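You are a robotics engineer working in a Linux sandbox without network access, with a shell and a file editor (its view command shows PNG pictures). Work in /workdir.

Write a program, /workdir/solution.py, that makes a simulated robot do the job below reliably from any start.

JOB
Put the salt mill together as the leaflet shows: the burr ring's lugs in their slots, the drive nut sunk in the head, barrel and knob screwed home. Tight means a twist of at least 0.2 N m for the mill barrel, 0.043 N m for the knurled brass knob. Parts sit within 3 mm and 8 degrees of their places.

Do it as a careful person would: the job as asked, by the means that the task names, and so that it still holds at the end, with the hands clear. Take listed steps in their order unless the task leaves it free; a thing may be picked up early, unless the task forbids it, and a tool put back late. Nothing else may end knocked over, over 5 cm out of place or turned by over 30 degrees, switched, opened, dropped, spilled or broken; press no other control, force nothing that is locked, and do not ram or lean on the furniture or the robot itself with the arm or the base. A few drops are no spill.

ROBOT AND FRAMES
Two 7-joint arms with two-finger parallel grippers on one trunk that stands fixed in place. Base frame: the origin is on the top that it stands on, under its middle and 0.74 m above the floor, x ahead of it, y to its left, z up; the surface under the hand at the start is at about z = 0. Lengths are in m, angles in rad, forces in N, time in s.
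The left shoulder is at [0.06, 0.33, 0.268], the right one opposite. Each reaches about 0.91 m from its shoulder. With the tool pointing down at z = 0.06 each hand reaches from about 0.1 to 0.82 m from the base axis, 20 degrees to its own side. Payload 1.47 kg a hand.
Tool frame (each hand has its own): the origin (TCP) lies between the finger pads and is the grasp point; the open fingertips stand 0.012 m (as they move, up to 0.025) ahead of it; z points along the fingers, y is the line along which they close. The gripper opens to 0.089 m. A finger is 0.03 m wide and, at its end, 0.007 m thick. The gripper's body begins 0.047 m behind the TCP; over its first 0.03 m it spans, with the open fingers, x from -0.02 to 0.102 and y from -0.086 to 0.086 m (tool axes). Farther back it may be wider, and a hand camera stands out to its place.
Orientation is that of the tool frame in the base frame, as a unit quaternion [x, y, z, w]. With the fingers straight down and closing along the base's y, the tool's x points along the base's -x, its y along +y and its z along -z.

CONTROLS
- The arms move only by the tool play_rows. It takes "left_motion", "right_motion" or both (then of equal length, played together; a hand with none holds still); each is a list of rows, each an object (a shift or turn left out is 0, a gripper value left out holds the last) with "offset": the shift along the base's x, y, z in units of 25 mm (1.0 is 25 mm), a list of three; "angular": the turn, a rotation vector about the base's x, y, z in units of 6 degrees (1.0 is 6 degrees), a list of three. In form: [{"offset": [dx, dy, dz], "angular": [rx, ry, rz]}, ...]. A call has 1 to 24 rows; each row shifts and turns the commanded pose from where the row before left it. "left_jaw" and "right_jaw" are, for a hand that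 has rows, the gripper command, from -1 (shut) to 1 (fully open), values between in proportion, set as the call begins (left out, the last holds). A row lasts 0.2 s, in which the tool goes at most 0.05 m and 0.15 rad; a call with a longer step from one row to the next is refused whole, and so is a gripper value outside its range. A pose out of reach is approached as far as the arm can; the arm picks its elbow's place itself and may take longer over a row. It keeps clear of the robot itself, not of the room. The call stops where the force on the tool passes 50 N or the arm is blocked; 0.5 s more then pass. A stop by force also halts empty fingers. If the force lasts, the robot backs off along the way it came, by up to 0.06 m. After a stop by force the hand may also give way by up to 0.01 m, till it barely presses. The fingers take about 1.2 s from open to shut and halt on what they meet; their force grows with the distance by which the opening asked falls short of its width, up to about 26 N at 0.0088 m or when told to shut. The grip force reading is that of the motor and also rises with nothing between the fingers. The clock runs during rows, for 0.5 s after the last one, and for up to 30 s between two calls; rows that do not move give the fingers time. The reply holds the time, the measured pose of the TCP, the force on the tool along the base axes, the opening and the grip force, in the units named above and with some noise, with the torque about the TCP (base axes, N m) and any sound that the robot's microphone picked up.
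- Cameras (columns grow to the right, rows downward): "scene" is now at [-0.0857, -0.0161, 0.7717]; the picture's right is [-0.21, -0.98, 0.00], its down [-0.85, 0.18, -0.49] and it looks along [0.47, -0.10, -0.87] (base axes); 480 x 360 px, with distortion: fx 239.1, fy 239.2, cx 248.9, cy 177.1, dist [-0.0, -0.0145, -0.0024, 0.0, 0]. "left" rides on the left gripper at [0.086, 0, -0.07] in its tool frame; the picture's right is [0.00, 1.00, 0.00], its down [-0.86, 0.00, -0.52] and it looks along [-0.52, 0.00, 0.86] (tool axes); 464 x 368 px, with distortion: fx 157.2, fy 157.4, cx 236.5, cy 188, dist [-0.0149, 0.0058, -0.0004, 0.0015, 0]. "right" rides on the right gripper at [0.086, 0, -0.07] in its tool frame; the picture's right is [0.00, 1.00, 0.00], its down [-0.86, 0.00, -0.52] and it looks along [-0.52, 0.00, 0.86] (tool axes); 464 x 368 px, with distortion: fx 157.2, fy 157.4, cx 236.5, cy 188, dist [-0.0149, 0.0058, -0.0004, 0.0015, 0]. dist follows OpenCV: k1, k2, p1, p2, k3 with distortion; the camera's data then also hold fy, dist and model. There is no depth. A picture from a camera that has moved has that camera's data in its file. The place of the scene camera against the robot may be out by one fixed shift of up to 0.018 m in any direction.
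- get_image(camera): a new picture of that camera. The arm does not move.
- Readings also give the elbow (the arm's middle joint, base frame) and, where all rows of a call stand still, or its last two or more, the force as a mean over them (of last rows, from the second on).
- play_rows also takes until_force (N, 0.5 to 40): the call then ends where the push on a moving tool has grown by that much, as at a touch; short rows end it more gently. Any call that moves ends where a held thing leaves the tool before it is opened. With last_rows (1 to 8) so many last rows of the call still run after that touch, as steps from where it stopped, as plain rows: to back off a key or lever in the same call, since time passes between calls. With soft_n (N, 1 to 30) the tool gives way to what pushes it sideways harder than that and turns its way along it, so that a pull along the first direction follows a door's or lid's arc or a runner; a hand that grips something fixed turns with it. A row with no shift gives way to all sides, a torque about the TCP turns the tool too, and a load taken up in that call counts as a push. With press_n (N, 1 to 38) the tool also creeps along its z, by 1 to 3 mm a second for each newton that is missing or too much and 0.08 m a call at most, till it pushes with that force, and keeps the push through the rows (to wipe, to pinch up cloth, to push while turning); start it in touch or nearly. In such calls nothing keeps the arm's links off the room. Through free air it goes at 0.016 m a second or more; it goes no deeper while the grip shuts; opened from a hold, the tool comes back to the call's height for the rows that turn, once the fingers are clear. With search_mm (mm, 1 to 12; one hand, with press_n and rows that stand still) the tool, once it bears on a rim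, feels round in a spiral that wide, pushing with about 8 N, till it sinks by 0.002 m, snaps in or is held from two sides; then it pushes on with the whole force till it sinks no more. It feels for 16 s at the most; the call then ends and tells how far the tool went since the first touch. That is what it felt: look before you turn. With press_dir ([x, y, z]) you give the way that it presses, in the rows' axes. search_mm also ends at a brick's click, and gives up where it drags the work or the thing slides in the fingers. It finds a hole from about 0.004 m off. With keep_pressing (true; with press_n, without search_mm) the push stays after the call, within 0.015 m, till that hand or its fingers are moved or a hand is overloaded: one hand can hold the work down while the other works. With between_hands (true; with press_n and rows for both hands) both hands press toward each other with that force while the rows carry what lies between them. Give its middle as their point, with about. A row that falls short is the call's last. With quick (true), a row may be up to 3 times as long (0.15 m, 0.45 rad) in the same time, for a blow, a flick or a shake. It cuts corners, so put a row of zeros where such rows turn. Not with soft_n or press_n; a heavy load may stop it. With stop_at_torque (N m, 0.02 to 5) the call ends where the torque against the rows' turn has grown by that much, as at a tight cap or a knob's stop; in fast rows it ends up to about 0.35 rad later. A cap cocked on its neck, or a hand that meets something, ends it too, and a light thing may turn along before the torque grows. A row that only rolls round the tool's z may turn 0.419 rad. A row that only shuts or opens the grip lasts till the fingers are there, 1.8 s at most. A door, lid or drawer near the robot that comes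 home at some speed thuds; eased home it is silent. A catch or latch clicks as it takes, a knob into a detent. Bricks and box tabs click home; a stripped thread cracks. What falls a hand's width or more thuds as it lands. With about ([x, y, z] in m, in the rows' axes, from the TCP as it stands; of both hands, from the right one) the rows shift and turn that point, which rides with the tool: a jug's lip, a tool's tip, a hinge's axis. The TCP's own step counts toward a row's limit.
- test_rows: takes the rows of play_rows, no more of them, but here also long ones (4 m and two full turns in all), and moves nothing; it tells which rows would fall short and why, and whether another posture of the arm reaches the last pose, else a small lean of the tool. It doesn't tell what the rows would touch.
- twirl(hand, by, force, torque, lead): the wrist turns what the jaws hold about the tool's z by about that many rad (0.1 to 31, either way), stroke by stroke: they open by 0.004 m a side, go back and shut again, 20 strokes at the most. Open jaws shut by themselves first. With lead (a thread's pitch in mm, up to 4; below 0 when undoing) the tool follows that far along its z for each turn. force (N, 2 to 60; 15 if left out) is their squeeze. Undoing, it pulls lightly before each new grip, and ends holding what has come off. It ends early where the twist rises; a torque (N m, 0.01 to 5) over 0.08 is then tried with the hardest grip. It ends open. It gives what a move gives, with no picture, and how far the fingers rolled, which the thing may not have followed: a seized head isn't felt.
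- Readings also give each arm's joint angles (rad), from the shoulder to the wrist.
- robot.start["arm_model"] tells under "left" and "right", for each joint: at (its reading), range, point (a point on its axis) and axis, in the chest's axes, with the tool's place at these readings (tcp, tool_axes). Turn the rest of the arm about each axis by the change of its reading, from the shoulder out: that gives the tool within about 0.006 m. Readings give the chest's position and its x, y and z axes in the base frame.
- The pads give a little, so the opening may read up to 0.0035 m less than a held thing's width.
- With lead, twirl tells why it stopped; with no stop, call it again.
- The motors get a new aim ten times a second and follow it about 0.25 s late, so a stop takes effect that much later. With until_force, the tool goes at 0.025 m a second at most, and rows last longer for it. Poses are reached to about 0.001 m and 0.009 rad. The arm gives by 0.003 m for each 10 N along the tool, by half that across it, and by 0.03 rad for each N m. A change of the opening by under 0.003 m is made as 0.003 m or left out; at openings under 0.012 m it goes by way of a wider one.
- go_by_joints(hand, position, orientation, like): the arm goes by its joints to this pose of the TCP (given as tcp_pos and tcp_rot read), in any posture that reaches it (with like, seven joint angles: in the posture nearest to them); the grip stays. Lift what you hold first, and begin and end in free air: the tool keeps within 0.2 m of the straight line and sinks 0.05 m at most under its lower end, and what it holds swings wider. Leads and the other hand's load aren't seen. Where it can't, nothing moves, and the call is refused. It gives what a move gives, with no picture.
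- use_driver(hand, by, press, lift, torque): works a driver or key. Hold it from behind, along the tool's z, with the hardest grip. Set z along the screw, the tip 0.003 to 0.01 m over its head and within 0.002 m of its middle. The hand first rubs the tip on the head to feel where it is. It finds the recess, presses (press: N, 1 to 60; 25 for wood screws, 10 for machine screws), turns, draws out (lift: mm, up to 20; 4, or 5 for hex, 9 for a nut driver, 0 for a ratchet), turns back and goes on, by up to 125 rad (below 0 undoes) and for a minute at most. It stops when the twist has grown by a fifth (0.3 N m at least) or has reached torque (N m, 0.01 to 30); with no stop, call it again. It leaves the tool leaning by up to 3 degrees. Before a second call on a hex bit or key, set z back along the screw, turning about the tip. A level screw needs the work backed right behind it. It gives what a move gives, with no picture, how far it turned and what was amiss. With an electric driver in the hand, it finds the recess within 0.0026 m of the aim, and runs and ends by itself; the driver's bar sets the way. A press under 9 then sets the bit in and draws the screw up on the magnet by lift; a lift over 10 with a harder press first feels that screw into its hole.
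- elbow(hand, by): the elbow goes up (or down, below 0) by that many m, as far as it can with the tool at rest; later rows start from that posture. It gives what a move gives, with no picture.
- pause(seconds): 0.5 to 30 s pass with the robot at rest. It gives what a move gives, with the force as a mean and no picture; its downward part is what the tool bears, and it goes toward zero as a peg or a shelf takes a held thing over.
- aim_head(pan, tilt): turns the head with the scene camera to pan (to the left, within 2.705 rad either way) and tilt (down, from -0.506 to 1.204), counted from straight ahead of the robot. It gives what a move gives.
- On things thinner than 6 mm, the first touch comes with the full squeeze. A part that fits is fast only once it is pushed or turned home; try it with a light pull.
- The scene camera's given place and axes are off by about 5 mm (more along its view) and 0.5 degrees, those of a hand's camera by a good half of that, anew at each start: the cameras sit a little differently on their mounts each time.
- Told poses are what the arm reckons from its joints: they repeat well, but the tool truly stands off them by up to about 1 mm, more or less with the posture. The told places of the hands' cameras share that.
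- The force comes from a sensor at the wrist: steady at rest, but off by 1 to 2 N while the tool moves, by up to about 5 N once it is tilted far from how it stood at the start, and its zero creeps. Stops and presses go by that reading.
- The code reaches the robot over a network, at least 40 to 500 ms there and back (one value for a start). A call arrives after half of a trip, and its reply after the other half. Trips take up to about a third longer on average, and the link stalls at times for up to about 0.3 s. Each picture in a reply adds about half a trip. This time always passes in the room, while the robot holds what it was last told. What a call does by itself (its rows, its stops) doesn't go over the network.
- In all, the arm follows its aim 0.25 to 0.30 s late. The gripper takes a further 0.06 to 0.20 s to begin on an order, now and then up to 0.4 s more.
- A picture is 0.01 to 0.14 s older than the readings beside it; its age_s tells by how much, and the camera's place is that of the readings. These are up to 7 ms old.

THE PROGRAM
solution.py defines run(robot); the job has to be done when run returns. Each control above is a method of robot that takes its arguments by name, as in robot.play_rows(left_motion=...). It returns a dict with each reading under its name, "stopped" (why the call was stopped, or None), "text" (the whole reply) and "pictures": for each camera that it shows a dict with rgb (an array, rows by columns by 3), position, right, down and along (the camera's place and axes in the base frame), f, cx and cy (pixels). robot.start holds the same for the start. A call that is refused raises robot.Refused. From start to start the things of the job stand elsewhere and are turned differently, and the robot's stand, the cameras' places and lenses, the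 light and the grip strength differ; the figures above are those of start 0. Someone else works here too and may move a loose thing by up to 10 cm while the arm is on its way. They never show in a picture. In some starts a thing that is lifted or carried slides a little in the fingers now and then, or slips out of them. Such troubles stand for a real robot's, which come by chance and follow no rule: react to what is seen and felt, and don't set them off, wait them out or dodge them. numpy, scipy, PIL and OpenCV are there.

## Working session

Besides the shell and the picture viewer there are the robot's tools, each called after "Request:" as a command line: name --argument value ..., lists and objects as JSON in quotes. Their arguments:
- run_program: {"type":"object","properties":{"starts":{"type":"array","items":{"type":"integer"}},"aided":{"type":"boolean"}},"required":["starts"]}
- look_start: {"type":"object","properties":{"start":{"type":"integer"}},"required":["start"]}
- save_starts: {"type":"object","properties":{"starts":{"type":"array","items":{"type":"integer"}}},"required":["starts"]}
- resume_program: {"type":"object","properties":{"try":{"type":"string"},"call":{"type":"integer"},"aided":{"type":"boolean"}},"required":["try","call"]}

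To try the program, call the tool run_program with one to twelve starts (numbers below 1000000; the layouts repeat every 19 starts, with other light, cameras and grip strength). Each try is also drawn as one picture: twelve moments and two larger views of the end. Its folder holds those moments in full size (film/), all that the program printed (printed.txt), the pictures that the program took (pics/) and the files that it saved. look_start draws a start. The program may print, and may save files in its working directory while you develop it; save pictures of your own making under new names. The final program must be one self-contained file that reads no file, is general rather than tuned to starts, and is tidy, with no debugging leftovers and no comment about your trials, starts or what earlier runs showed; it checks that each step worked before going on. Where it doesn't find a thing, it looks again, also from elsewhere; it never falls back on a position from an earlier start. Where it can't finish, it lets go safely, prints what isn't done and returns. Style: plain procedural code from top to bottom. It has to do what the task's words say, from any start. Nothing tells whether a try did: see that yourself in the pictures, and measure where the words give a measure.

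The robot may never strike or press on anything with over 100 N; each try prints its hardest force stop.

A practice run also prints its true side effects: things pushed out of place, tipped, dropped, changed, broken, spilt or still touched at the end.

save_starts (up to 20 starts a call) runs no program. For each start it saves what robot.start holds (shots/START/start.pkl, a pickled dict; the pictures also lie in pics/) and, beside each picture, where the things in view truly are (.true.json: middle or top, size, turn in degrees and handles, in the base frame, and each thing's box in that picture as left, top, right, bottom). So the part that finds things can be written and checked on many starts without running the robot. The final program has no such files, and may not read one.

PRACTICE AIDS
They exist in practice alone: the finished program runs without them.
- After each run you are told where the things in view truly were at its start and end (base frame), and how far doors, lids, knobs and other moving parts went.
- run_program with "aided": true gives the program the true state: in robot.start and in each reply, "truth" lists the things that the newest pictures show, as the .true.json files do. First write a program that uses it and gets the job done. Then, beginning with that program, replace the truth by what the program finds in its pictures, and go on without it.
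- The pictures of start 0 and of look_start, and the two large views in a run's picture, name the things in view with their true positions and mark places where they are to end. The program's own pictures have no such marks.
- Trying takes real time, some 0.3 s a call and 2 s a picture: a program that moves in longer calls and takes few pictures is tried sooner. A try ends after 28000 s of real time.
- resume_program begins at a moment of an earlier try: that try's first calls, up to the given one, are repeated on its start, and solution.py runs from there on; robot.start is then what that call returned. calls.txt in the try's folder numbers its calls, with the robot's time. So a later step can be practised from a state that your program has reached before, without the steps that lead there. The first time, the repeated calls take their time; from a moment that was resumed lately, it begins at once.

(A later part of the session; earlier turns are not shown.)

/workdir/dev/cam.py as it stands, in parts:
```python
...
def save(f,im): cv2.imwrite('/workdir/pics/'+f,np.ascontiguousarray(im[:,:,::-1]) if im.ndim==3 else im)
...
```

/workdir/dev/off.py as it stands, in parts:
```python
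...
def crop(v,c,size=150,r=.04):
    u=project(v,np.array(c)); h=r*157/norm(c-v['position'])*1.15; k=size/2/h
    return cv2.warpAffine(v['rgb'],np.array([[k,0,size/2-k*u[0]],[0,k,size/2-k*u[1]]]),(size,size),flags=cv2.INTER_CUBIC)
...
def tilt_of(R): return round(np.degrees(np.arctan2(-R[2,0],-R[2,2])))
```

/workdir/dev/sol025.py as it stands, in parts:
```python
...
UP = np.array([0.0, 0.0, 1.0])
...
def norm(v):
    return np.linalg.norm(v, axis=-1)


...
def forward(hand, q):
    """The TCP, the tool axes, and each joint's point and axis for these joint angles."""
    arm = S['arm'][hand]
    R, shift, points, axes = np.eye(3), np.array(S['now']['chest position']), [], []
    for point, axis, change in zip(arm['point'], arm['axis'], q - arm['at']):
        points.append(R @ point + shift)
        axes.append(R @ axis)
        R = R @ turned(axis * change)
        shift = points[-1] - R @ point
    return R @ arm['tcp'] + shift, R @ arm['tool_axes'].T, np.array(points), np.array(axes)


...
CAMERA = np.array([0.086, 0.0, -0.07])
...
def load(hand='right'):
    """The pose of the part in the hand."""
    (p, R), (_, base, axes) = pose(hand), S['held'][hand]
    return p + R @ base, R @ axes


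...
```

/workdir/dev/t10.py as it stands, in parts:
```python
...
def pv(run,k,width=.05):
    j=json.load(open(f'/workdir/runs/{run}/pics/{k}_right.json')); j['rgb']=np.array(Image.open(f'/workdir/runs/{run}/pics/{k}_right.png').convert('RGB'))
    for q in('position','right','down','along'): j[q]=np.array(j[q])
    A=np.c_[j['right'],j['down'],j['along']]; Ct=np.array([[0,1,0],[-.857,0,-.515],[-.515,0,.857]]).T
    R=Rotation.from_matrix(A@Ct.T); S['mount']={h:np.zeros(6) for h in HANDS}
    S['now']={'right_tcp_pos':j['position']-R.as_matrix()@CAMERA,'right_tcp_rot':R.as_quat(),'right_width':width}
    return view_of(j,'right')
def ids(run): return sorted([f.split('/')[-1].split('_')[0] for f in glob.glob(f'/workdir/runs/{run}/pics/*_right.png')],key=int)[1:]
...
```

Request:
run_program --starts '[93,94,95,96,97,98,99,100,101,102,103,106]'

```text
start 93: the program ran to its end; ended at 1159 s after 798 calls; force stops 0; side effects: none; picture: runs/025_start93/film.png
truly, at the start (base frame, m): mill foot middle [0.163, -0.255, 0.015], turned -163.0 degrees; mill spindle middle [0.447, -0.194, 0.027], turned -93.0 degrees; mill spring middle [0.343, -0.032, 0.012], turned -23.0 degrees; burr ring middle [0.233, -0.311, 0.014], turned -91.0 degrees; brass band middle [0.193, -0.082, 0.004], turned -170.0 degrees; guide bush middle [0.427, 0.173, 0.009], turned 11.0 degrees; mill head middle [0.428, -0.057, 0.019], turned -56.0 degrees; hexagon drive nut middle [0.33, -0.092, 0.007], turned 95.0 degrees; mill barrel middle [0.342, -0.289, 0.049], turned 102.0 degrees; knurled brass knob middle [0.232, -0.143, 0.01], turned -127.0 degrees; salt mill leaflet middle [0.591, -0.078, 0.133], turned -89.0 degrees; spindle rest middle [0.445, -0.235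, 0.014], turned -93.0 degrees; hinge pin middle [0.345, 0.282, 0.02], turned -79.0 degrees; light switch rocker middle [0.736, -0.4, 0.453], turned to 7.0 degrees (shut -7.0, open 7.0); pin rest middle [0.345, 0.3, 0.01], turned -90.0 degrees; reamer cone middle [0.45, 0.335, 0.018], turned -90.0 degrees
truly, at the end (base frame, m): mill foot middle [0.363, 0.068, 0.015], turned -177.0 degrees; mill spindle middle [0.363, 0.068, 0.086], turned -137.0 degrees; mill spring middle [0.363, 0.068, 0.04], turned 85.0 degrees; brass band middle [0.363, 0.067, 0.107], turned 159.0 degrees; guide bush middle [0.363, 0.068, 0.116], turned 11.0 degrees; mill head middle [0.363, 0.068, 0.13], turned 54.0 degrees; hexagon drive nut middle [0.363, 0.068, 0.149], turned -130.0 degrees; mill barrel middle [0.363, 0.068, 0.067], turned 133.0 degrees; knurled brass knob middle [0.363, 0.068, 0.167], turned -24.0 degrees; press lever middle [0.36, 0.585, 0.031], turned -90.0 degrees; juice funnel middle [0.417, 0.685, 0.016], turned 180.0 degrees
truly, parts that move: light switch rocker turns from -7 (shut) to 7 (open) degrees: 7 at the start, 7 to 7 on the way, 7 at the end
spring: stopped (right hand): the held thing left the tool; the commanded pose is now the measured one
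The salt mill is assembled.

start 94: the program ran to its end; ended at 1151 s after 955 calls; force stops 0; side effects: none; picture: runs/025_start94/film.png
truly, at the start (base frame, m): mill foot middle [0.379, 0.173, 0.015], turned 140.0 degrees; mill spindle middle [0.398, -0.105, 0.027], turned -86.0 degrees; mill spring middle [0.288, -0.361, 0.012], turned 82.0 degrees; burr ring middle [0.202, -0.145, 0.014], turned -153.0 degrees; brass band middle [0.461, 0.031, 0.004], turned -90.0 degrees; guide bush middle [0.465, 0.109, 0.009], turned -157.0 degrees; mill head middle [0.189, -0.244, 0.019], turned 74.0 degrees; hexagon drive nut middle [0.327, 0.072, 0.007], turned 55.0 degrees; mill barrel middle [0.416, -0.348, 0.049], turned -163.0 degrees; knurled brass knob middle [0.29, -0.131, 0.01], turned 69.0 degrees; salt mill leaflet middle [0.614, -0.113, 0.133], turned -91.0 degrees; spindle rest middle [0.401, -0.145, 0.014], turned -86.0 degrees; hinge pin middle [0.345, 0.282, 0.02], turned -79.0 degrees; pin rest middle [0.345, 0.3, 0.01], turned -90.0 degrees; reamer cone middle [0.45, 0.335, 0.018], turned -90.0 degrees; pin cap middle [0.345, 0.334, 0.02], turned 67.0 degrees
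truly, at the end (base frame, m): mill foot middle [0.272, -0.019, 0.015], turned 74.0 degrees; mill spindle middle [0.271, -0.018, 0.086], turned 21.0 degrees; brass band middle [0.272, -0.019, 0.107], turned -165.0 degrees; guide bush middle [0.271, -0.019, 0.116], turned -139.0 degrees; mill head middle [0.272, -0.018, 0.13], turned -178.0 degrees; hexagon drive nut middle [0.272, -0.018, 0.149], turned 118.0 degrees; mill barrel middle [0.272, -0.019, 0.067], turned -168.0 degrees; knurled brass knob middle [0.272, -0.018, 0.167], turned 178.0 degrees; press lever middle [0.36, 0.585, 0.031], turned -90.0 degrees; juice funnel middle [0.417, 0.685, 0.016], turned -180.0 degrees
nut: the grip on the nut failed
The salt mill is assembled.

start 95: the program ran to its end; ended at 1317 s after 1167 calls; force stops 0; side effects: none; picture: runs/025_start95/film.png
truly, at the start (base frame, m): mill foot middle [0.5, 0.178, 0.015], turned -23.0 degrees; mill spindle middle [0.396, -0.207, 0.027], turned -107.0 degrees; mill spring middle [0.41, -0.037, 0.012], turned -108.0 degrees; burr ring middle [0.464, 0.008, 0.014], turned 114.0 degrees; brass band middle [0.236, -0.08, 0.004], turned 24.0 degrees; guide bush middle [0.316, -0.023, 0.009], turned 103.0 degrees; mill head middle [0.319, 0.084, 0.019], turned -83.0 degrees; hexagon drive nut middle [0.42, 0.15, 0.007], turned 132.0 degrees; mill barrel middle [0.216, -0.285, 0.049], turned 62.0 degrees; knurled brass knob middle [0.304, -0.081, 0.01], turned 160.0 degrees; salt mill leaflet middle [0.616, -0.119, 0.133], turned -87.0 degrees; hinge pin middle [0.345, 0.282, 0.02], turned -79.0 degrees; pin cap middle [0.345, 0.334, 0.02], turned 67.0 degrees; pin rest middle [0.345, 0.3, 0.01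], turned -90.0 degrees; spindle rest middle [0.384, -0.246, 0.014], turned -107.0 degrees; reamer cone middle [0.45, 0.335, 0.018], turned -90.0 degrees
truly, at the end (base frame, m): mill foot middle [0.306, -0.171, 0.015], turned -126.0 degrees; mill spindle middle [0.306, -0.171, 0.086], turned 7.0 degrees; mill spring middle [0.306, -0.171, 0.04], turned -41.0 degrees; burr ring middle [0.306, -0.171, 0.028], turned 54.0 degrees; brass band middle [0.306, -0.171, 0.107], turned 54.0 degrees; guide bush middle [0.306, -0.171, 0.116], turned 72.0 degrees; mill head middle [0.306, -0.171, 0.13], turned -73.0 degrees; hexagon drive nut middle [0.306, -0.171, 0.149], turned 103.0 degrees; mill barrel middle [0.306, -0.171, 0.067], turned 17.0 degrees; knurled brass knob middle [0.306, -0.171, 0.167], turned -139.0 degrees; press lever middle [0.36, 0.585, 0.031], turned -90.0 degrees; juice funnel middle [0.417, 0.685, 0.016], turned -180.0 degrees
truly, parts that move: light switch rocker turns from -7 (shut) to 7 (open) degrees: 7 at the start, 7 to 7 on the way, 7 at the end
foot: the foot is no longer where it was
barrel: stopped in row 5 (right hand): the held thing left the tool; the commanded pose is now the measured one
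nut: the part has slipped out
The salt mill is assembled.

start 96: the program ran to its end; ended at 1217 s after 811 calls; force stops 0; side effects: none; picture: runs/025_start96/film.png
truly, at the start (base frame, m): mill foot middle [0.097, -0.15, 0.015], turned 34.0 degrees; mill spindle middle [0.441, -0.146, 0.027], turned -82.0 degrees; mill spring middle [0.296, -0.196, 0.012], turned 170.0 degrees; burr ring middle [0.337, 0.106, 0.014], turned -158.0 degrees; brass band middle [0.274, -0.022, 0.004], turned -151.0 degrees; guide bush middle [0.333, -0.11, 0.009], turned -79.0 degrees; mill head middle [0.227, -0.17, 0.019], turned -3.0 degrees; hexagon drive nut middle [0.459, 0.223, 0.007], turned 30.0 degrees; mill barrel middle [0.335, -0.32, 0.049], turned -14.0 degrees; knurled brass knob middle [0.353, -0.058, 0.01], turned -76.0 degrees; salt mill leaflet middle [0.61, -0.176, 0.133], turned -93.0 degrees; spindle rest middle [0.446, -0.187, 0.014], turned -82.0 degrees; hinge pin middle [0.345, 0.282, 0.02], turned -79.0 degrees
truly, at the end (base frame, m): mill foot middle [0.43, 0.037, 0.015], turned -10.0 degrees; mill spindle middle [0.429, 0.036, 0.086], turned -105.0 degrees; mill spring middle [0.429, 0.036, 0.04], turned -5.0 degrees; burr ring middle [0.43, 0.037, 0.028], turned 173.0 degrees; brass band middle [0.43, 0.037, 0.107], turned -166.0 degrees; guide bush middle [0.43, 0.036, 0.116], turned -79.0 degrees; mill head middle [0.43, 0.037, 0.13], turned 86.0 degrees; hexagon drive nut middle [0.43, 0.037, 0.149], turned 82.0 degrees; mill barrel middle [0.43, 0.037, 0.067], turned -15.0 degrees; knurled brass knob middle [0.43, 0.037, 0.167], turned 87.0 degrees; press lever middle [0.36, 0.585, 0.031], turned -90.0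 degrees; juice funnel middle [0.417, 0.685, 0.016], turned 180.0 degrees
barrel: the barrel is no longer where it was
The salt mill is assembled.

start 97: the program ran to its end; ended at 1392 s after 1019 calls; force stops 0; side effects: none; picture: runs/025_start97/film.png
truly, at the start (base frame, m): mill foot middle [0.374, -0.038, 0.015], turned -126.0 degrees; mill spindle middle [0.461, -0.154, 0.027], turned -85.0 degrees; mill spring middle [0.421, 0.12, 0.006], turned 18.0 degrees; burr ring middle [0.206, -0.091, 0.014], turned 126.0 degrees; brass band middle [0.436, 0.078, 0.004], turned 172.0 degrees; guide bush middle [0.317, 0.064, 0.009], turned 93.0 degrees; mill head middle [0.297, -0.264, 0.019], turned -119.0 degrees; hexagon drive nut middle [0.317, -0.114, 0.007], turned 92.0 degrees; mill barrel middle [0.085, -0.116, 0.049], turned 101.0 degrees; knurled brass knob middle [0.436, -0.359, 0.01], turned -24.0 degrees; spindle rest middle [0.464, -0.195, 0.014], turned -85.0 degrees; salt mill leaflet middle [0.608, -0.125, 0.133], turned -91.0 degrees; hinge pin middle [0.345, 0.282, 0.02], turned -79.0 degrees; pin rest middle [0.345, 0.3, 0.01], turned -90.0 degrees; pin cap middle [0.345, 0.334, 0.02], turned 67.0 degrees; ball knob middle [0.25, 0.31, 0.015], turned -90.0 degrees
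truly, at the end (base frame, m): mill foot middle [0.376, -0.035, 0.015], turned 170.0 degrees; mill spindle middle [0.376, -0.035, 0.086], turned 174.0 degrees; mill spring middle [0.376, -0.034, 0.04], turned 34.0 degrees; burr ring middle [0.376, -0.035, 0.028], turned 173.0 degrees; brass band middle [0.376, -0.035, 0.107], turned 170.0 degrees; guide bush middle [0.376, -0.035, 0.116], turned 70.0 degrees; mill head middle [0.376, -0.034, 0.13], turned 4.0 degrees; hexagon drive nut middle [0.376, -0.034, 0.149], turned 0.0 degrees; mill barrel middle [0.376, -0.035, 0.067], turned 9.0 degrees; knurled brass knob middle [0.377, -0.034, 0.167], turned 147.0 degrees; press lever middle [0.36, 0.585, 0.031], turned -90.0 degrees; juice funnel middle [0.417, 0.685, 0.016], turned -180.0 degrees
nut: the nut is no longer where it was
nut: stopped (right hand): the held thing left the tool; the commanded pose is now the measured one
The salt mill is assembled.

start 98: the program ran to its end; ended at 1022 s after 826 calls; force stops 0; side effects: none; picture: runs/025_start98/film.png
truly, at the start (base frame, m): mill foot middle [0.383, -0.047, 0.015], turned -163.0 degrees; mill spindle middle [0.455, -0.166, 0.027], turned -90.0 degrees; mill spring middle [0.443, 0.025, 0.012], turned -153.0 degrees; burr ring middle [0.348, 0.166, 0.014], turned -20.0 degrees; brass band middle [0.209, -0.048, 0.004], turned 50.0 degrees; guide bush middle [0.206, -0.124, 0.009], turned -74.0 degrees; mill head middle [0.174, -0.252, 0.019], turned 31.0 degrees; hexagon drive nut middle [0.375, 0.055, 0.007], turned 23.0 degrees; mill barrel middle [0.359, -0.178, 0.049], turned 130.0 degrees; knurled brass knob middle [0.25, -0.221, 0.01], turned -101.0 degrees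; salt mill leaflet middle [0.61, -0.085, 0.133], turned -96.0 degrees; spindle rest middle [0.455, -0.207, 0.014], turned -90.0 degrees; light switch rocker middle [0.736, -0.4, 0.453], turned to 7.0 degrees (shut -7.0, open 7.0); reamer cone middle [0.45, 0.335, 0.018], turned -90.0 degrees; hinge pin middle [0.345, 0.282, 0.02], turned -79.0 degrees
truly, at the end (base frame, m): mill foot middle [0.331, -0.037, 0.015], turned -173.0 degrees; mill spindle middle [0.331, -0.037, 0.086], turned -85.0 degrees; mill spring middle [0.331, -0.036, 0.04], turned 49.0 degrees; burr ring middle [0.331, -0.037, 0.028], turned 9.0 degrees; brass band middle [0.331, -0.037, 0.107], turned 47.0 degrees; mill head middle [0.331, -0.037, 0.13], turned 136.0 degrees; hexagon drive nut middle [0.331, -0.037, 0.149], turned -168.0 degrees; mill barrel middle [0.331, -0.037, 0.067], turned 131.0 degrees; knurled brass knob middle [0.331, -0.037, 0.167], turned 33.0 degrees; press lever middle [0.36, 0.585, 0.031], turned -90.0 degrees; juice funnel middle [0.417, 0.685, 0.016], turned -180.0 degrees
truly, parts that move: light switch rocker turns from -7 (shut) to 7 (open) degrees: 7 at the start, 7 to 7 on the way, 7 at the end
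ring: the barrel is no longer where it was
The salt mill is assembled.

start 99: the program ran to its end; ended at 1037 s after 855 calls; force stops 0; side effects: none; picture: runs/025_start99/film.png
truly, at the start (base frame, m): mill foot middle [0.362, 0.189, 0.015], turned -166.0 degrees; mill spindle middle [0.434, -0.072, 0.027], turned -83.0 degrees; mill spring middle [0.285, -0.361, 0.012], turned -14.0 degrees; burr ring middle [0.183, -0.063, 0.014], turned -73.0 degrees; brass band middle [0.263, -0.027, 0.004], turned -38.0 degrees; guide bush middle [0.242, -0.118, 0.009], turned 165.0 degrees; mill head middle [0.397, 0.085, 0.019], turned -68.0 degrees; hexagon drive nut middle [0.211, 0.068, 0.007], turned -88.0 degrees; mill barrel middle [0.456, -0.34, 0.049], turned 88.0 degrees; knurled brass knob middle [0.31, -0.194, 0.01], turned -150.0 degrees; spindle rest middle [0.439, -0.113, 0.014], turned -83.0 degrees; salt mill leaflet middle [0.606, -0.085, 0.133], turned -90.0 degrees; hinge pin middle [0.345, 0.282, 0.02], turned -79.0 degrees; reamer cone middle [0.45, 0.335, 0.018], turned -90.0 degrees; pin rest middle [0.345, 0.3, 0.01], turned -90.0 degrees; pin cap middle [0.345, 0.334, 0.02], turned 67.0 degrees
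truly, at the end (base frame, m): mill foot middle [0.342, -0.111, 0.015], turned 166.0 degrees; mill spindle middle [0.342, -0.111, 0.086], turned 84.0 degrees; brass band middle [0.342, -0.112, 0.107], turned -84.0 degrees; guide bush middle [0.342, -0.111, 0.116], turned 70.0 degrees; mill head middle [0.343, -0.111, 0.13], turned -25.0 degrees; hexagon drive nut middle [0.343, -0.111, 0.149], turned -89.0 degrees; mill barrel middle [0.342, -0.111, 0.067], turned 125.0 degrees; knurled brass knob middle [0.343, -0.111, 0.167], turned -114.0 degrees; press lever middle [0.36, 0.585, 0.031], turned -90.0 degrees; juice funnel middle [0.417, 0.685, 0.016], turned -180.0 degrees
spring: the part has slipped out
The salt mill is assembled.

start 100: the program ran to its end; ended at 913 s after 683 calls; force stops 0; side effects: none; picture: runs/025_start100/film.png
truly, at the start (base frame, m): mill foot middle [0.341, -0.196, 0.015], turned -176.0 degrees; mill spindle middle [0.44, -0.178, 0.027], turned -87.0 degrees; mill spring middle [0.294, -0.121, 0.012], turned -102.0 degrees; burr ring middle [0.267, -0.261, 0.014], turned -29.0 degrees; brass band middle [0.412, 0.1, 0.004], turned -107.0 degrees; guide bush middle [0.232, -0.157, 0.009], turned -146.0 degrees; mill head middle [0.306, 0.081, 0.019], turned -163.0 degrees; hexagon drive nut middle [0.299, -0.068, 0.007], turned 42.0 degrees; mill barrel middle [0.541, -0.342, 0.049], turned -33.0 degrees; knurled brass knob middle [0.428, 0.002, 0.01], turned -167.0 degrees; salt mill leaflet middle [0.615, -0.066, 0.133], turned -85.0 degrees; spindle rest middle [0.442, -0.219, 0.014], turned -87.0 degrees; hinge pin middle [0.345, 0.282, 0.02], turned -79.0 degrees; pin rest middle [0.345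, 0.3, 0.01], turned -90.0 degrees; pin cap middle [0.345, 0.334, 0.02], turned 67.0 degrees; light switch rocker middle [0.736, -0.4, 0.453], turned to 7.0 degrees (shut -7.0, open 7.0)
truly, at the end (base frame, m): mill foot middle [0.198, -0.041, 0.015], turned -165.0 degrees; mill spindle middle [0.197, -0.04, 0.086], turned -155.0 degrees; mill spring middle [0.197, -0.04, 0.04], turned 40.0 degrees; burr ring middle [0.198, -0.041, 0.028], turned 15.0 degrees; brass band middle [0.198, -0.04, 0.107], turned -92.0 degrees; guide bush middle [0.197, -0.041, 0.116], turned -134.0 degrees; mill head middle [0.197, -0.04, 0.13], turned -84.0 degrees; hexagon drive nut middle [0.197, -0.04, 0.149], turned -148.0 degrees; mill barrel middle [0.198, -0.041, 0.067], turned 11.0 degrees; knurled brass knob middle [0.197, -0.04, 0.167], turned -31.0 degrees; press lever middle [0.36, 0.585, 0.031], turned -90.0 degrees; juice funnel middle [0.417, 0.685, 0.016], turned -180.0 degrees
truly, parts that move: light switch rocker turns from -7 (shut) to 7 (open) degrees: 7 at the start, 7 to 7 on the way, 7 at the end
The salt mill is assembled.

start 101: the program ran to its end; ended at 958 s after 823 calls; force stops 0; side effects: none; picture: runs/025_start101/film.png
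truly, at the start (base frame, m): mill foot middle [0.232, 0.019, 0.015], turned -101.0 degrees; mill spindle middle [0.482, -0.205, 0.027], turned -95.0 degrees; burr ring middle [0.386, 0.098, 0.014], turned 176.0 degrees; brass band middle [0.459, 0.152, 0.004], turned 134.0 degrees; guide bush middle [0.32, 0.088, 0.009], turned -5.0 degrees; mill head middle [0.344, 0.014, 0.019], turned -163.0 degrees; hexagon drive nut middle [0.264, -0.172, 0.007], turned 111.0 degrees; mill barrel middle [0.327, -0.114, 0.049], turned 180.0 degrees; knurled brass knob middle [0.518, -0.377, 0.01], turned 175.0 degrees; hinge pin middle [0.345, 0.282, 0.02], turned -79.0 degrees; reamer cone middle [0.45, 0.335, 0.018], turned -90.0 degrees; pin rest middle [0.345, 0.3, 0.01], turned -90.0 degrees; pin cap middle [0.345, 0.334, 0.02], turned 67.0 degrees; spindle rest middle [0.478, -0.246, 0.014], turned -95.0 degrees; ball knob middle [0.25, 0.31, 0.015], turned -90.0 degrees; salt mill leaflet middle [0.627, -0.1, 0.133], turned -90.0 degrees
truly, at the end (base frame, m): mill foot middle [0.191, -0.043, 0.015], turned 179.0 degrees; mill spindle middle [0.191, -0.043, 0.086], turned 87.0 degrees; burr ring middle [0.191, -0.043, 0.028], turned -180.0 degrees; brass band middle [0.191, -0.043, 0.107], turned 155.0 degrees; guide bush middle [0.191, -0.043, 0.116], turned -33.0 degrees; mill head middle [0.191, -0.043, 0.13], turned -21.0 degrees; hexagon drive nut middle [0.191, -0.043, 0.149], turned -86.0 degrees; mill barrel middle [0.191, -0.043, 0.067], turned 115.0 degrees; knurled brass knob middle [0.191, -0.043, 0.167], turned 17.0 degrees; press lever middle [0.36, 0.585, 0.031], turned -90.0 degrees; juice funnel middle [0.417, 0.685, 0.016], turned -180.0 degrees
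barrel: stopped in row 5 (right hand): the held thing left the tool; the commanded pose is now the measured one
The salt mill is assembled.

start 102: the program ran to its end; ended at 978 s after 778 calls; force stops 0; side effects: none; picture: runs/025_start102/film.png
truly, at the start (base frame, m): mill foot middle [0.296, -0.307, 0.015], turned -174.0 degrees; mill spindle middle [0.455, -0.38, 0.027], turned -80.0 degrees; mill spring middle [0.171, -0.517, 0.012], turned 44.0 degrees; burr ring middle [0.278, -0.212, 0.014], turned 178.0 degrees; brass band middle [0.141, -0.179, 0.004], turned -47.0 degrees; guide bush middle [0.2, -0.274, 0.009], turned 78.0 degrees; mill head middle [0.327, -0.056, 0.019], turned -14.0 degrees; hexagon drive nut middle [0.417, -0.228, 0.007], turned 52.0 degrees; mill barrel middle [0.176, -0.436, 0.049], turned 13.0 degrees; knurled brass knob middle [0.288, -0.401, 0.01], turned -65.0 degrees; hinge pin middle [0.345, 0.082, 0.02], turned -79.0 degrees; reamer cone middle [0.45, 0.135, 0.018], turned -90.0 degrees; pin cap middle [0.345, 0.134, 0.02], turned 67.0 degrees; pin rest middle [0.345, 0.1, 0.01], turned -90.0 degrees; salt mill leaflet middle [0.634, -0.268, 0.133], turned -90.0 degrees; ball knob middle [0.25, 0.11, 0.015], turned -90.0 degrees
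truly, at the end (base frame, m): mill foot middle [0.436, -0.131, 0.015], turned -131.0 degrees; mill spindle middle [0.436, -0.132, 0.086], turned -80.0 degrees; burr ring middle [0.436, -0.131, 0.028], turned -128.0 degrees; brass band middle [0.436, -0.132, 0.107], turned -72.0 degrees; mill head middle [0.436, -0.132, 0.13], turned 51.0 degrees; hexagon drive nut middle [0.436, -0.132, 0.149], turned -73.0 degrees; mill barrel middle [0.436, -0.131, 0.067], turned 28.0 degrees; knurled brass knob middle [0.436, -0.132, 0.167], turned 100.0 degrees
The salt mill is assembled.

start 103: the program ran to its end; ended at 947 s after 746 calls; force stops 0; side effects: none; picture: runs/025_start103/film.png
truly, at the start (base frame, m): mill foot middle [0.135, -0.049, 0.015], turned 82.0 degrees; mill spindle middle [0.352, -0.178, 0.027], turned -75.0 degrees; mill spring middle [0.171, -0.109, 0.012], turned -62.0 degrees; burr ring middle [0.232, -0.039, 0.014], turned -12.0 degrees; brass band middle [0.233, -0.149, 0.004], turned -78.0 degrees; guide bush middle [0.143, -0.164, 0.009], turned 176.0 degrees; mill head middle [0.33, 0.056, 0.019], turned 118.0 degrees; hexagon drive nut middle [0.214, 0.174, 0.007], turned 116.0 degrees; mill barrel middle [0.247, -0.248, 0.049], turned 33.0 degrees; knurled brass knob middle [0.263, -0.339, 0.01], turned 162.0 degrees; salt mill leaflet middle [0.567, -0.141, 0.133], turned -85.0 degrees; spindle rest middle [0.363, -0.218, 0.014], turned -75.0 degrees; hinge pin middle [0.295, 0.282, 0.02], turned -79.0 degrees; reamer cone middle [0.4, 0.335, 0.018], turned -90.0 degrees; pin rest middle [0.295, 0.3, 0.01], turned -90.0 degrees
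truly, at the end (base frame, m): mill foot middle [0.39, -0.041, 0.015], turned 9.0 degrees; mill spindle middle [0.39, -0.041, 0.086], turned 2.0 degrees; brass band middle [0.39, -0.041, 0.107], turned -75.0 degrees; mill head middle [0.39, -0.041, 0.13], turned -167.0 degrees; mill barrel middle [0.39, -0.041, 0.067], turned 31.0 degrees; knurled brass knob middle [0.39, -0.041, 0.167], turned -57.0 degrees; green press stand middle [0.366, 0.46, 0.08], turned -90.0 degrees
The salt mill is assembled.

start 106: the program ran to its end; ended at 975 s after 639 calls; force stops 0; side effects: none; picture: runs/025_start106/film.png
truly, at the start (base frame, m): mill foot middle [0.373, 0.015, 0.015], turned -95.0 degrees; mill spindle middle [0.459, -0.163, 0.027], turned -86.0 degrees; mill spring middle [0.482, -0.043, 0.012], turned 102.0 degrees; burr ring middle [0.293, -0.177, 0.014], turned -32.0 degrees; brass band middle [0.441, 0.113, 0.004], turned -98.0 degrees; guide bush middle [0.379, -0.146, 0.009], turned -116.0 degrees; mill head middle [0.413, -0.382, 0.019], turned -125.0 degrees; hexagon drive nut middle [0.296, 0.078, 0.007], turned -44.0 degrees; mill barrel middle [0.256, -0.058, 0.049], turned -179.0 degrees; knurled brass knob middle [0.334, -0.092, 0.01], turned -54.0 degrees; hinge pin middle [0.345, 0.282, 0.02], turned -79.0 degrees; pin rest middle [0.345, 0.3, 0.01], turned -90.0 degrees; reamer cone middle [0.45, 0.335, 0.018], turned -90.0 degrees; pin cap middle [0.345, 0.334, 0.02], turned 67.0 degrees; salt mill leaflet middle [0.627, -0.101, 0.133], turned -88.0 degrees; spindle rest middle [0.462, -0.204, 0.014], turned -86.0 degrees
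truly, at the end (base frame, m): mill foot middle [0.377, 0.016, 0.015], turned -129.0 degrees; mill spindle middle [0.377, 0.016, 0.086], turned -97.0 degrees; mill spring middle [0.378, 0.016, 0.04], turned -73.0 degrees; burr ring middle [0.377, 0.016, 0.028], turned 54.0 degrees; brass band middle [0.377, 0.016, 0.107], turned -98.0 degrees; guide bush middle [0.377, 0.016, 0.116], turned -115.0 degrees; mill head middle [0.377, 0.016, 0.13], turned -26.0 degrees; hexagon drive nut middle [0.377, 0.016, 0.149], turned 89.0 degrees; mill barrel middle [0.377, 0.016, 0.067], turned 133.0 degrees; knurled brass knob middle [0.377, 0.016, 0.167], turned 61.0 degrees; press lever middle [0.36, 0.585, 0.031], turned -90.0 degrees; juice funnel middle [0.417, 0.685, 0.016], turned -180.0 degrees
The salt mill is assembled.
```

```bash
cd /workdir; cmp solution.py runs/025_start93/solution.py && echo same; cat > /tmp/a.py <<'EOF'
exec(open('/workdir/dev/t10.py').read())
END={93:(.363,.068),94:(.272,-.019),95:(.306,-.171),96:(.43,.037),97:(.376,-.035),98:(.331,-.037),99:(.342,-.111),100:(.198,-.041),101:(.191,-.043),102:(.436,-.131),103:(.39,-.041),106:(.377,.016)}
cols=[]
for s,c in END.items():
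    run='025_start%d'%s; c=np.array([*c,0]); got={}
    for k in ids(run)[12:]:
        j=json.load(open(f'/workdir/runs/{run}/pics/{k}_right.json')); A=np.c_[j['right'],j['down'],j['along']]
        R=Rotation.from_matrix(A@np.array([[0,1,0],[-.857,0,-.515],[-.515,0,.857]])).as_matrix(); p=np.array(j['position'])-R@CAMERA; t=tilt_of(R)
        if norm((p-c)[:2])<.022:
            if abs(t-38)<8 and p[2]<.115: got['ring']=k
            if abs(t)<6 and .172<p[2]<.187 and 'bush' not in got: got['bush']=k
            if abs(t)<6 and .205<p[2]<.222: got.setdefault('n',[]).append(k)
    got['nut']=got['n'][-2]; col=[]
    for n,z in (('ring',.03),('bush',.118),('nut',.15)):
        im=crop(pv(run,got[n]),c+z*UP,200,.032); cv2.putText(im,'%d %s'%(s,n),(4,16),0,.5,(255,255,0),2); col.append(im)
    cols.append(np.vstack(col))
Image.fromarray(np.vstack([np.hstack(cols[:6]),np.hstack(cols[6:])])).save('/workdir/pics/v.png')
EOF
python /tmp/a.py; grep -nE "open\(|pickle|dbg|truth|import |#.*(start|run|trial|try|earlier)" solution.py
```

```text
same
7:import cv2
8:import numpy as np
9:from scipy import ndimage, optimize
10:from scipy.spatial.transform import Rotation
19:# ---------------------------------------------------------------- geometry
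598:    elif name in S['fallen']:  # what looked like it from the start is something else
```

View /workdir/pics/v.png

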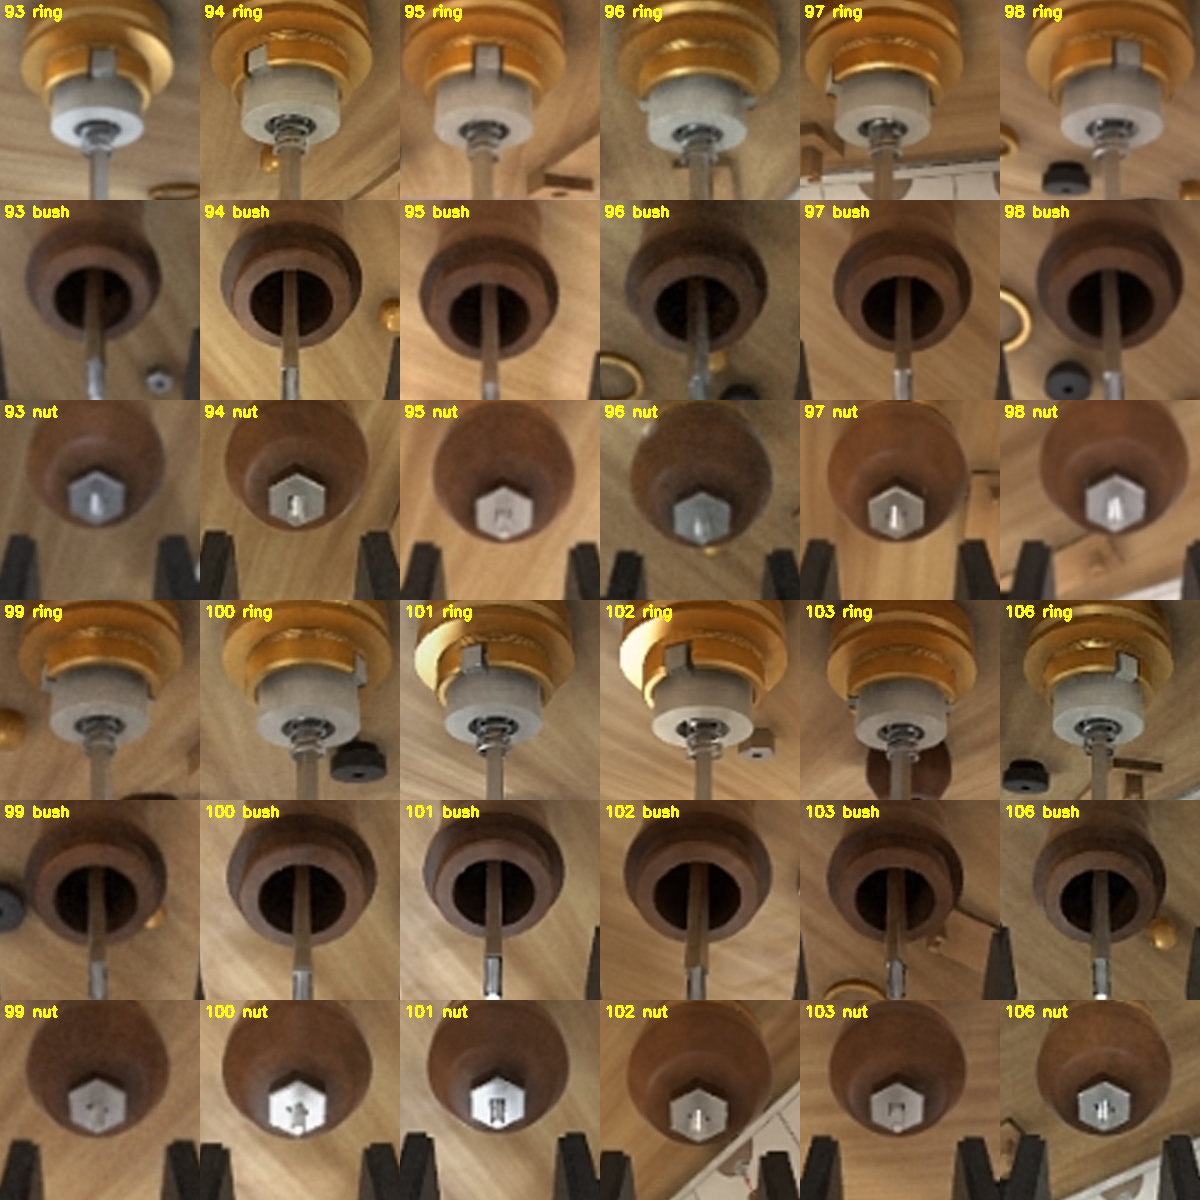

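View /workdir/runs/025_start95/film.png

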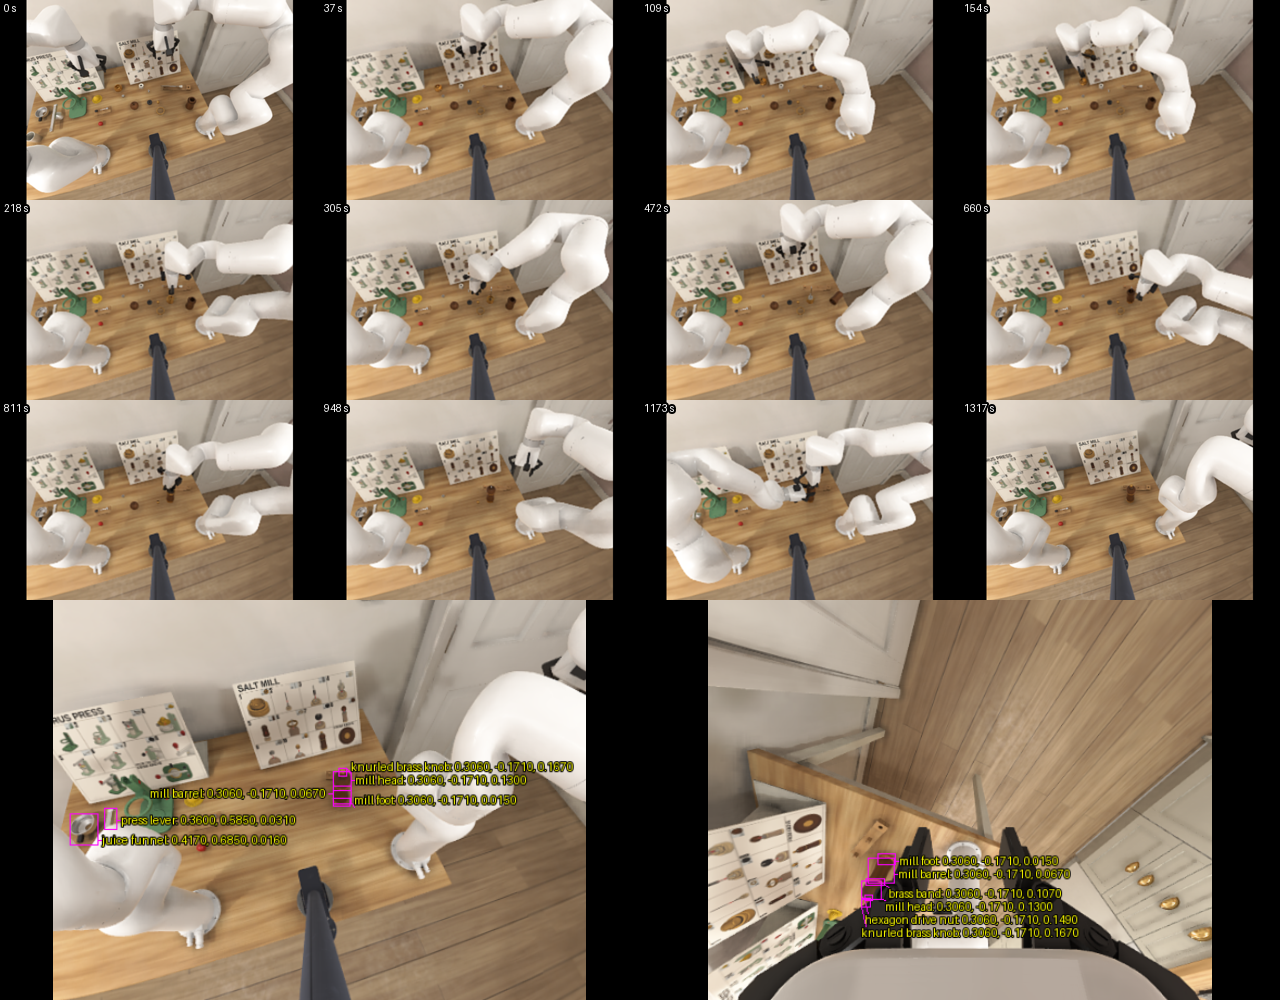

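```bash
cd /workdir; cat > /tmp/a.py <<'EOF'
exec(open('/workdir/dev/t10.py').read())
rows=[]
for s,c in {98:(.331,-.037),102:(.436,-.131),103:(.39,-.041)}.items():
    run='025_start%d'%s; c=np.array([*c,0]); got=[]
    for k in ids(run)[12:]:
        j=json.load(open(f'/workdir/runs/{run}/pics/{k}_right.json')); A=np.c_[j['right'],j['down'],j['along']]
        R=Rotation.from_matrix(A@np.array([[0,1,0],[-.857,0,-.515],[-.515,0,.857]])).as_matrix(); p=np.array(j['position'])-R@CAMERA
        if norm((p-c)[:2])<.022 and abs(tilt_of(R))<6 and .16<p[2]<.19: got.append(k)
    row=[]
    for k in got[-3:]:
        im=crop(pv(run,k),c+.118*UP,220,.036); cv2.putText(im,'%d %s'%(s,k),(4,16),0,.5,(255,255,0),2); row.append(im)
    rows.append(np.hstack(row))
Image.fromarray(np.vstack(rows)).save('/workdir/pics/v.png')
EOF
python /tmp/a.py; cmp solution.py dev/sol025.py && echo final
```

```text
final
```

View /workdir/pics/v.png

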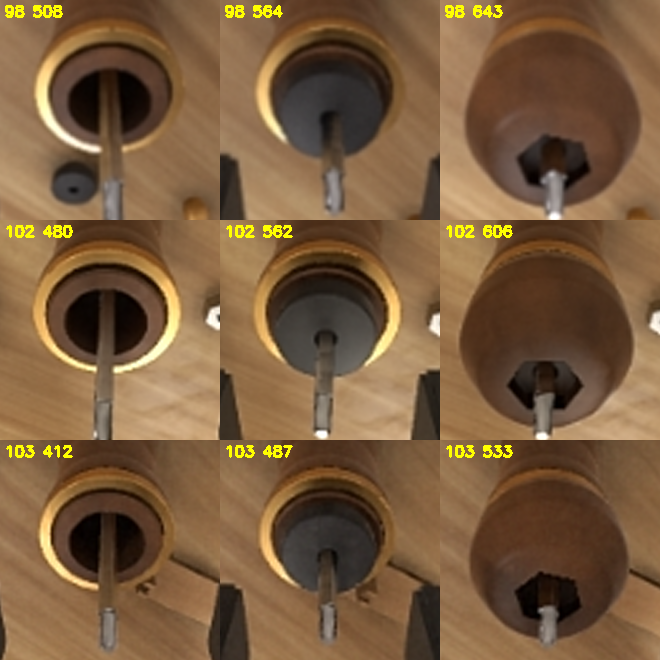

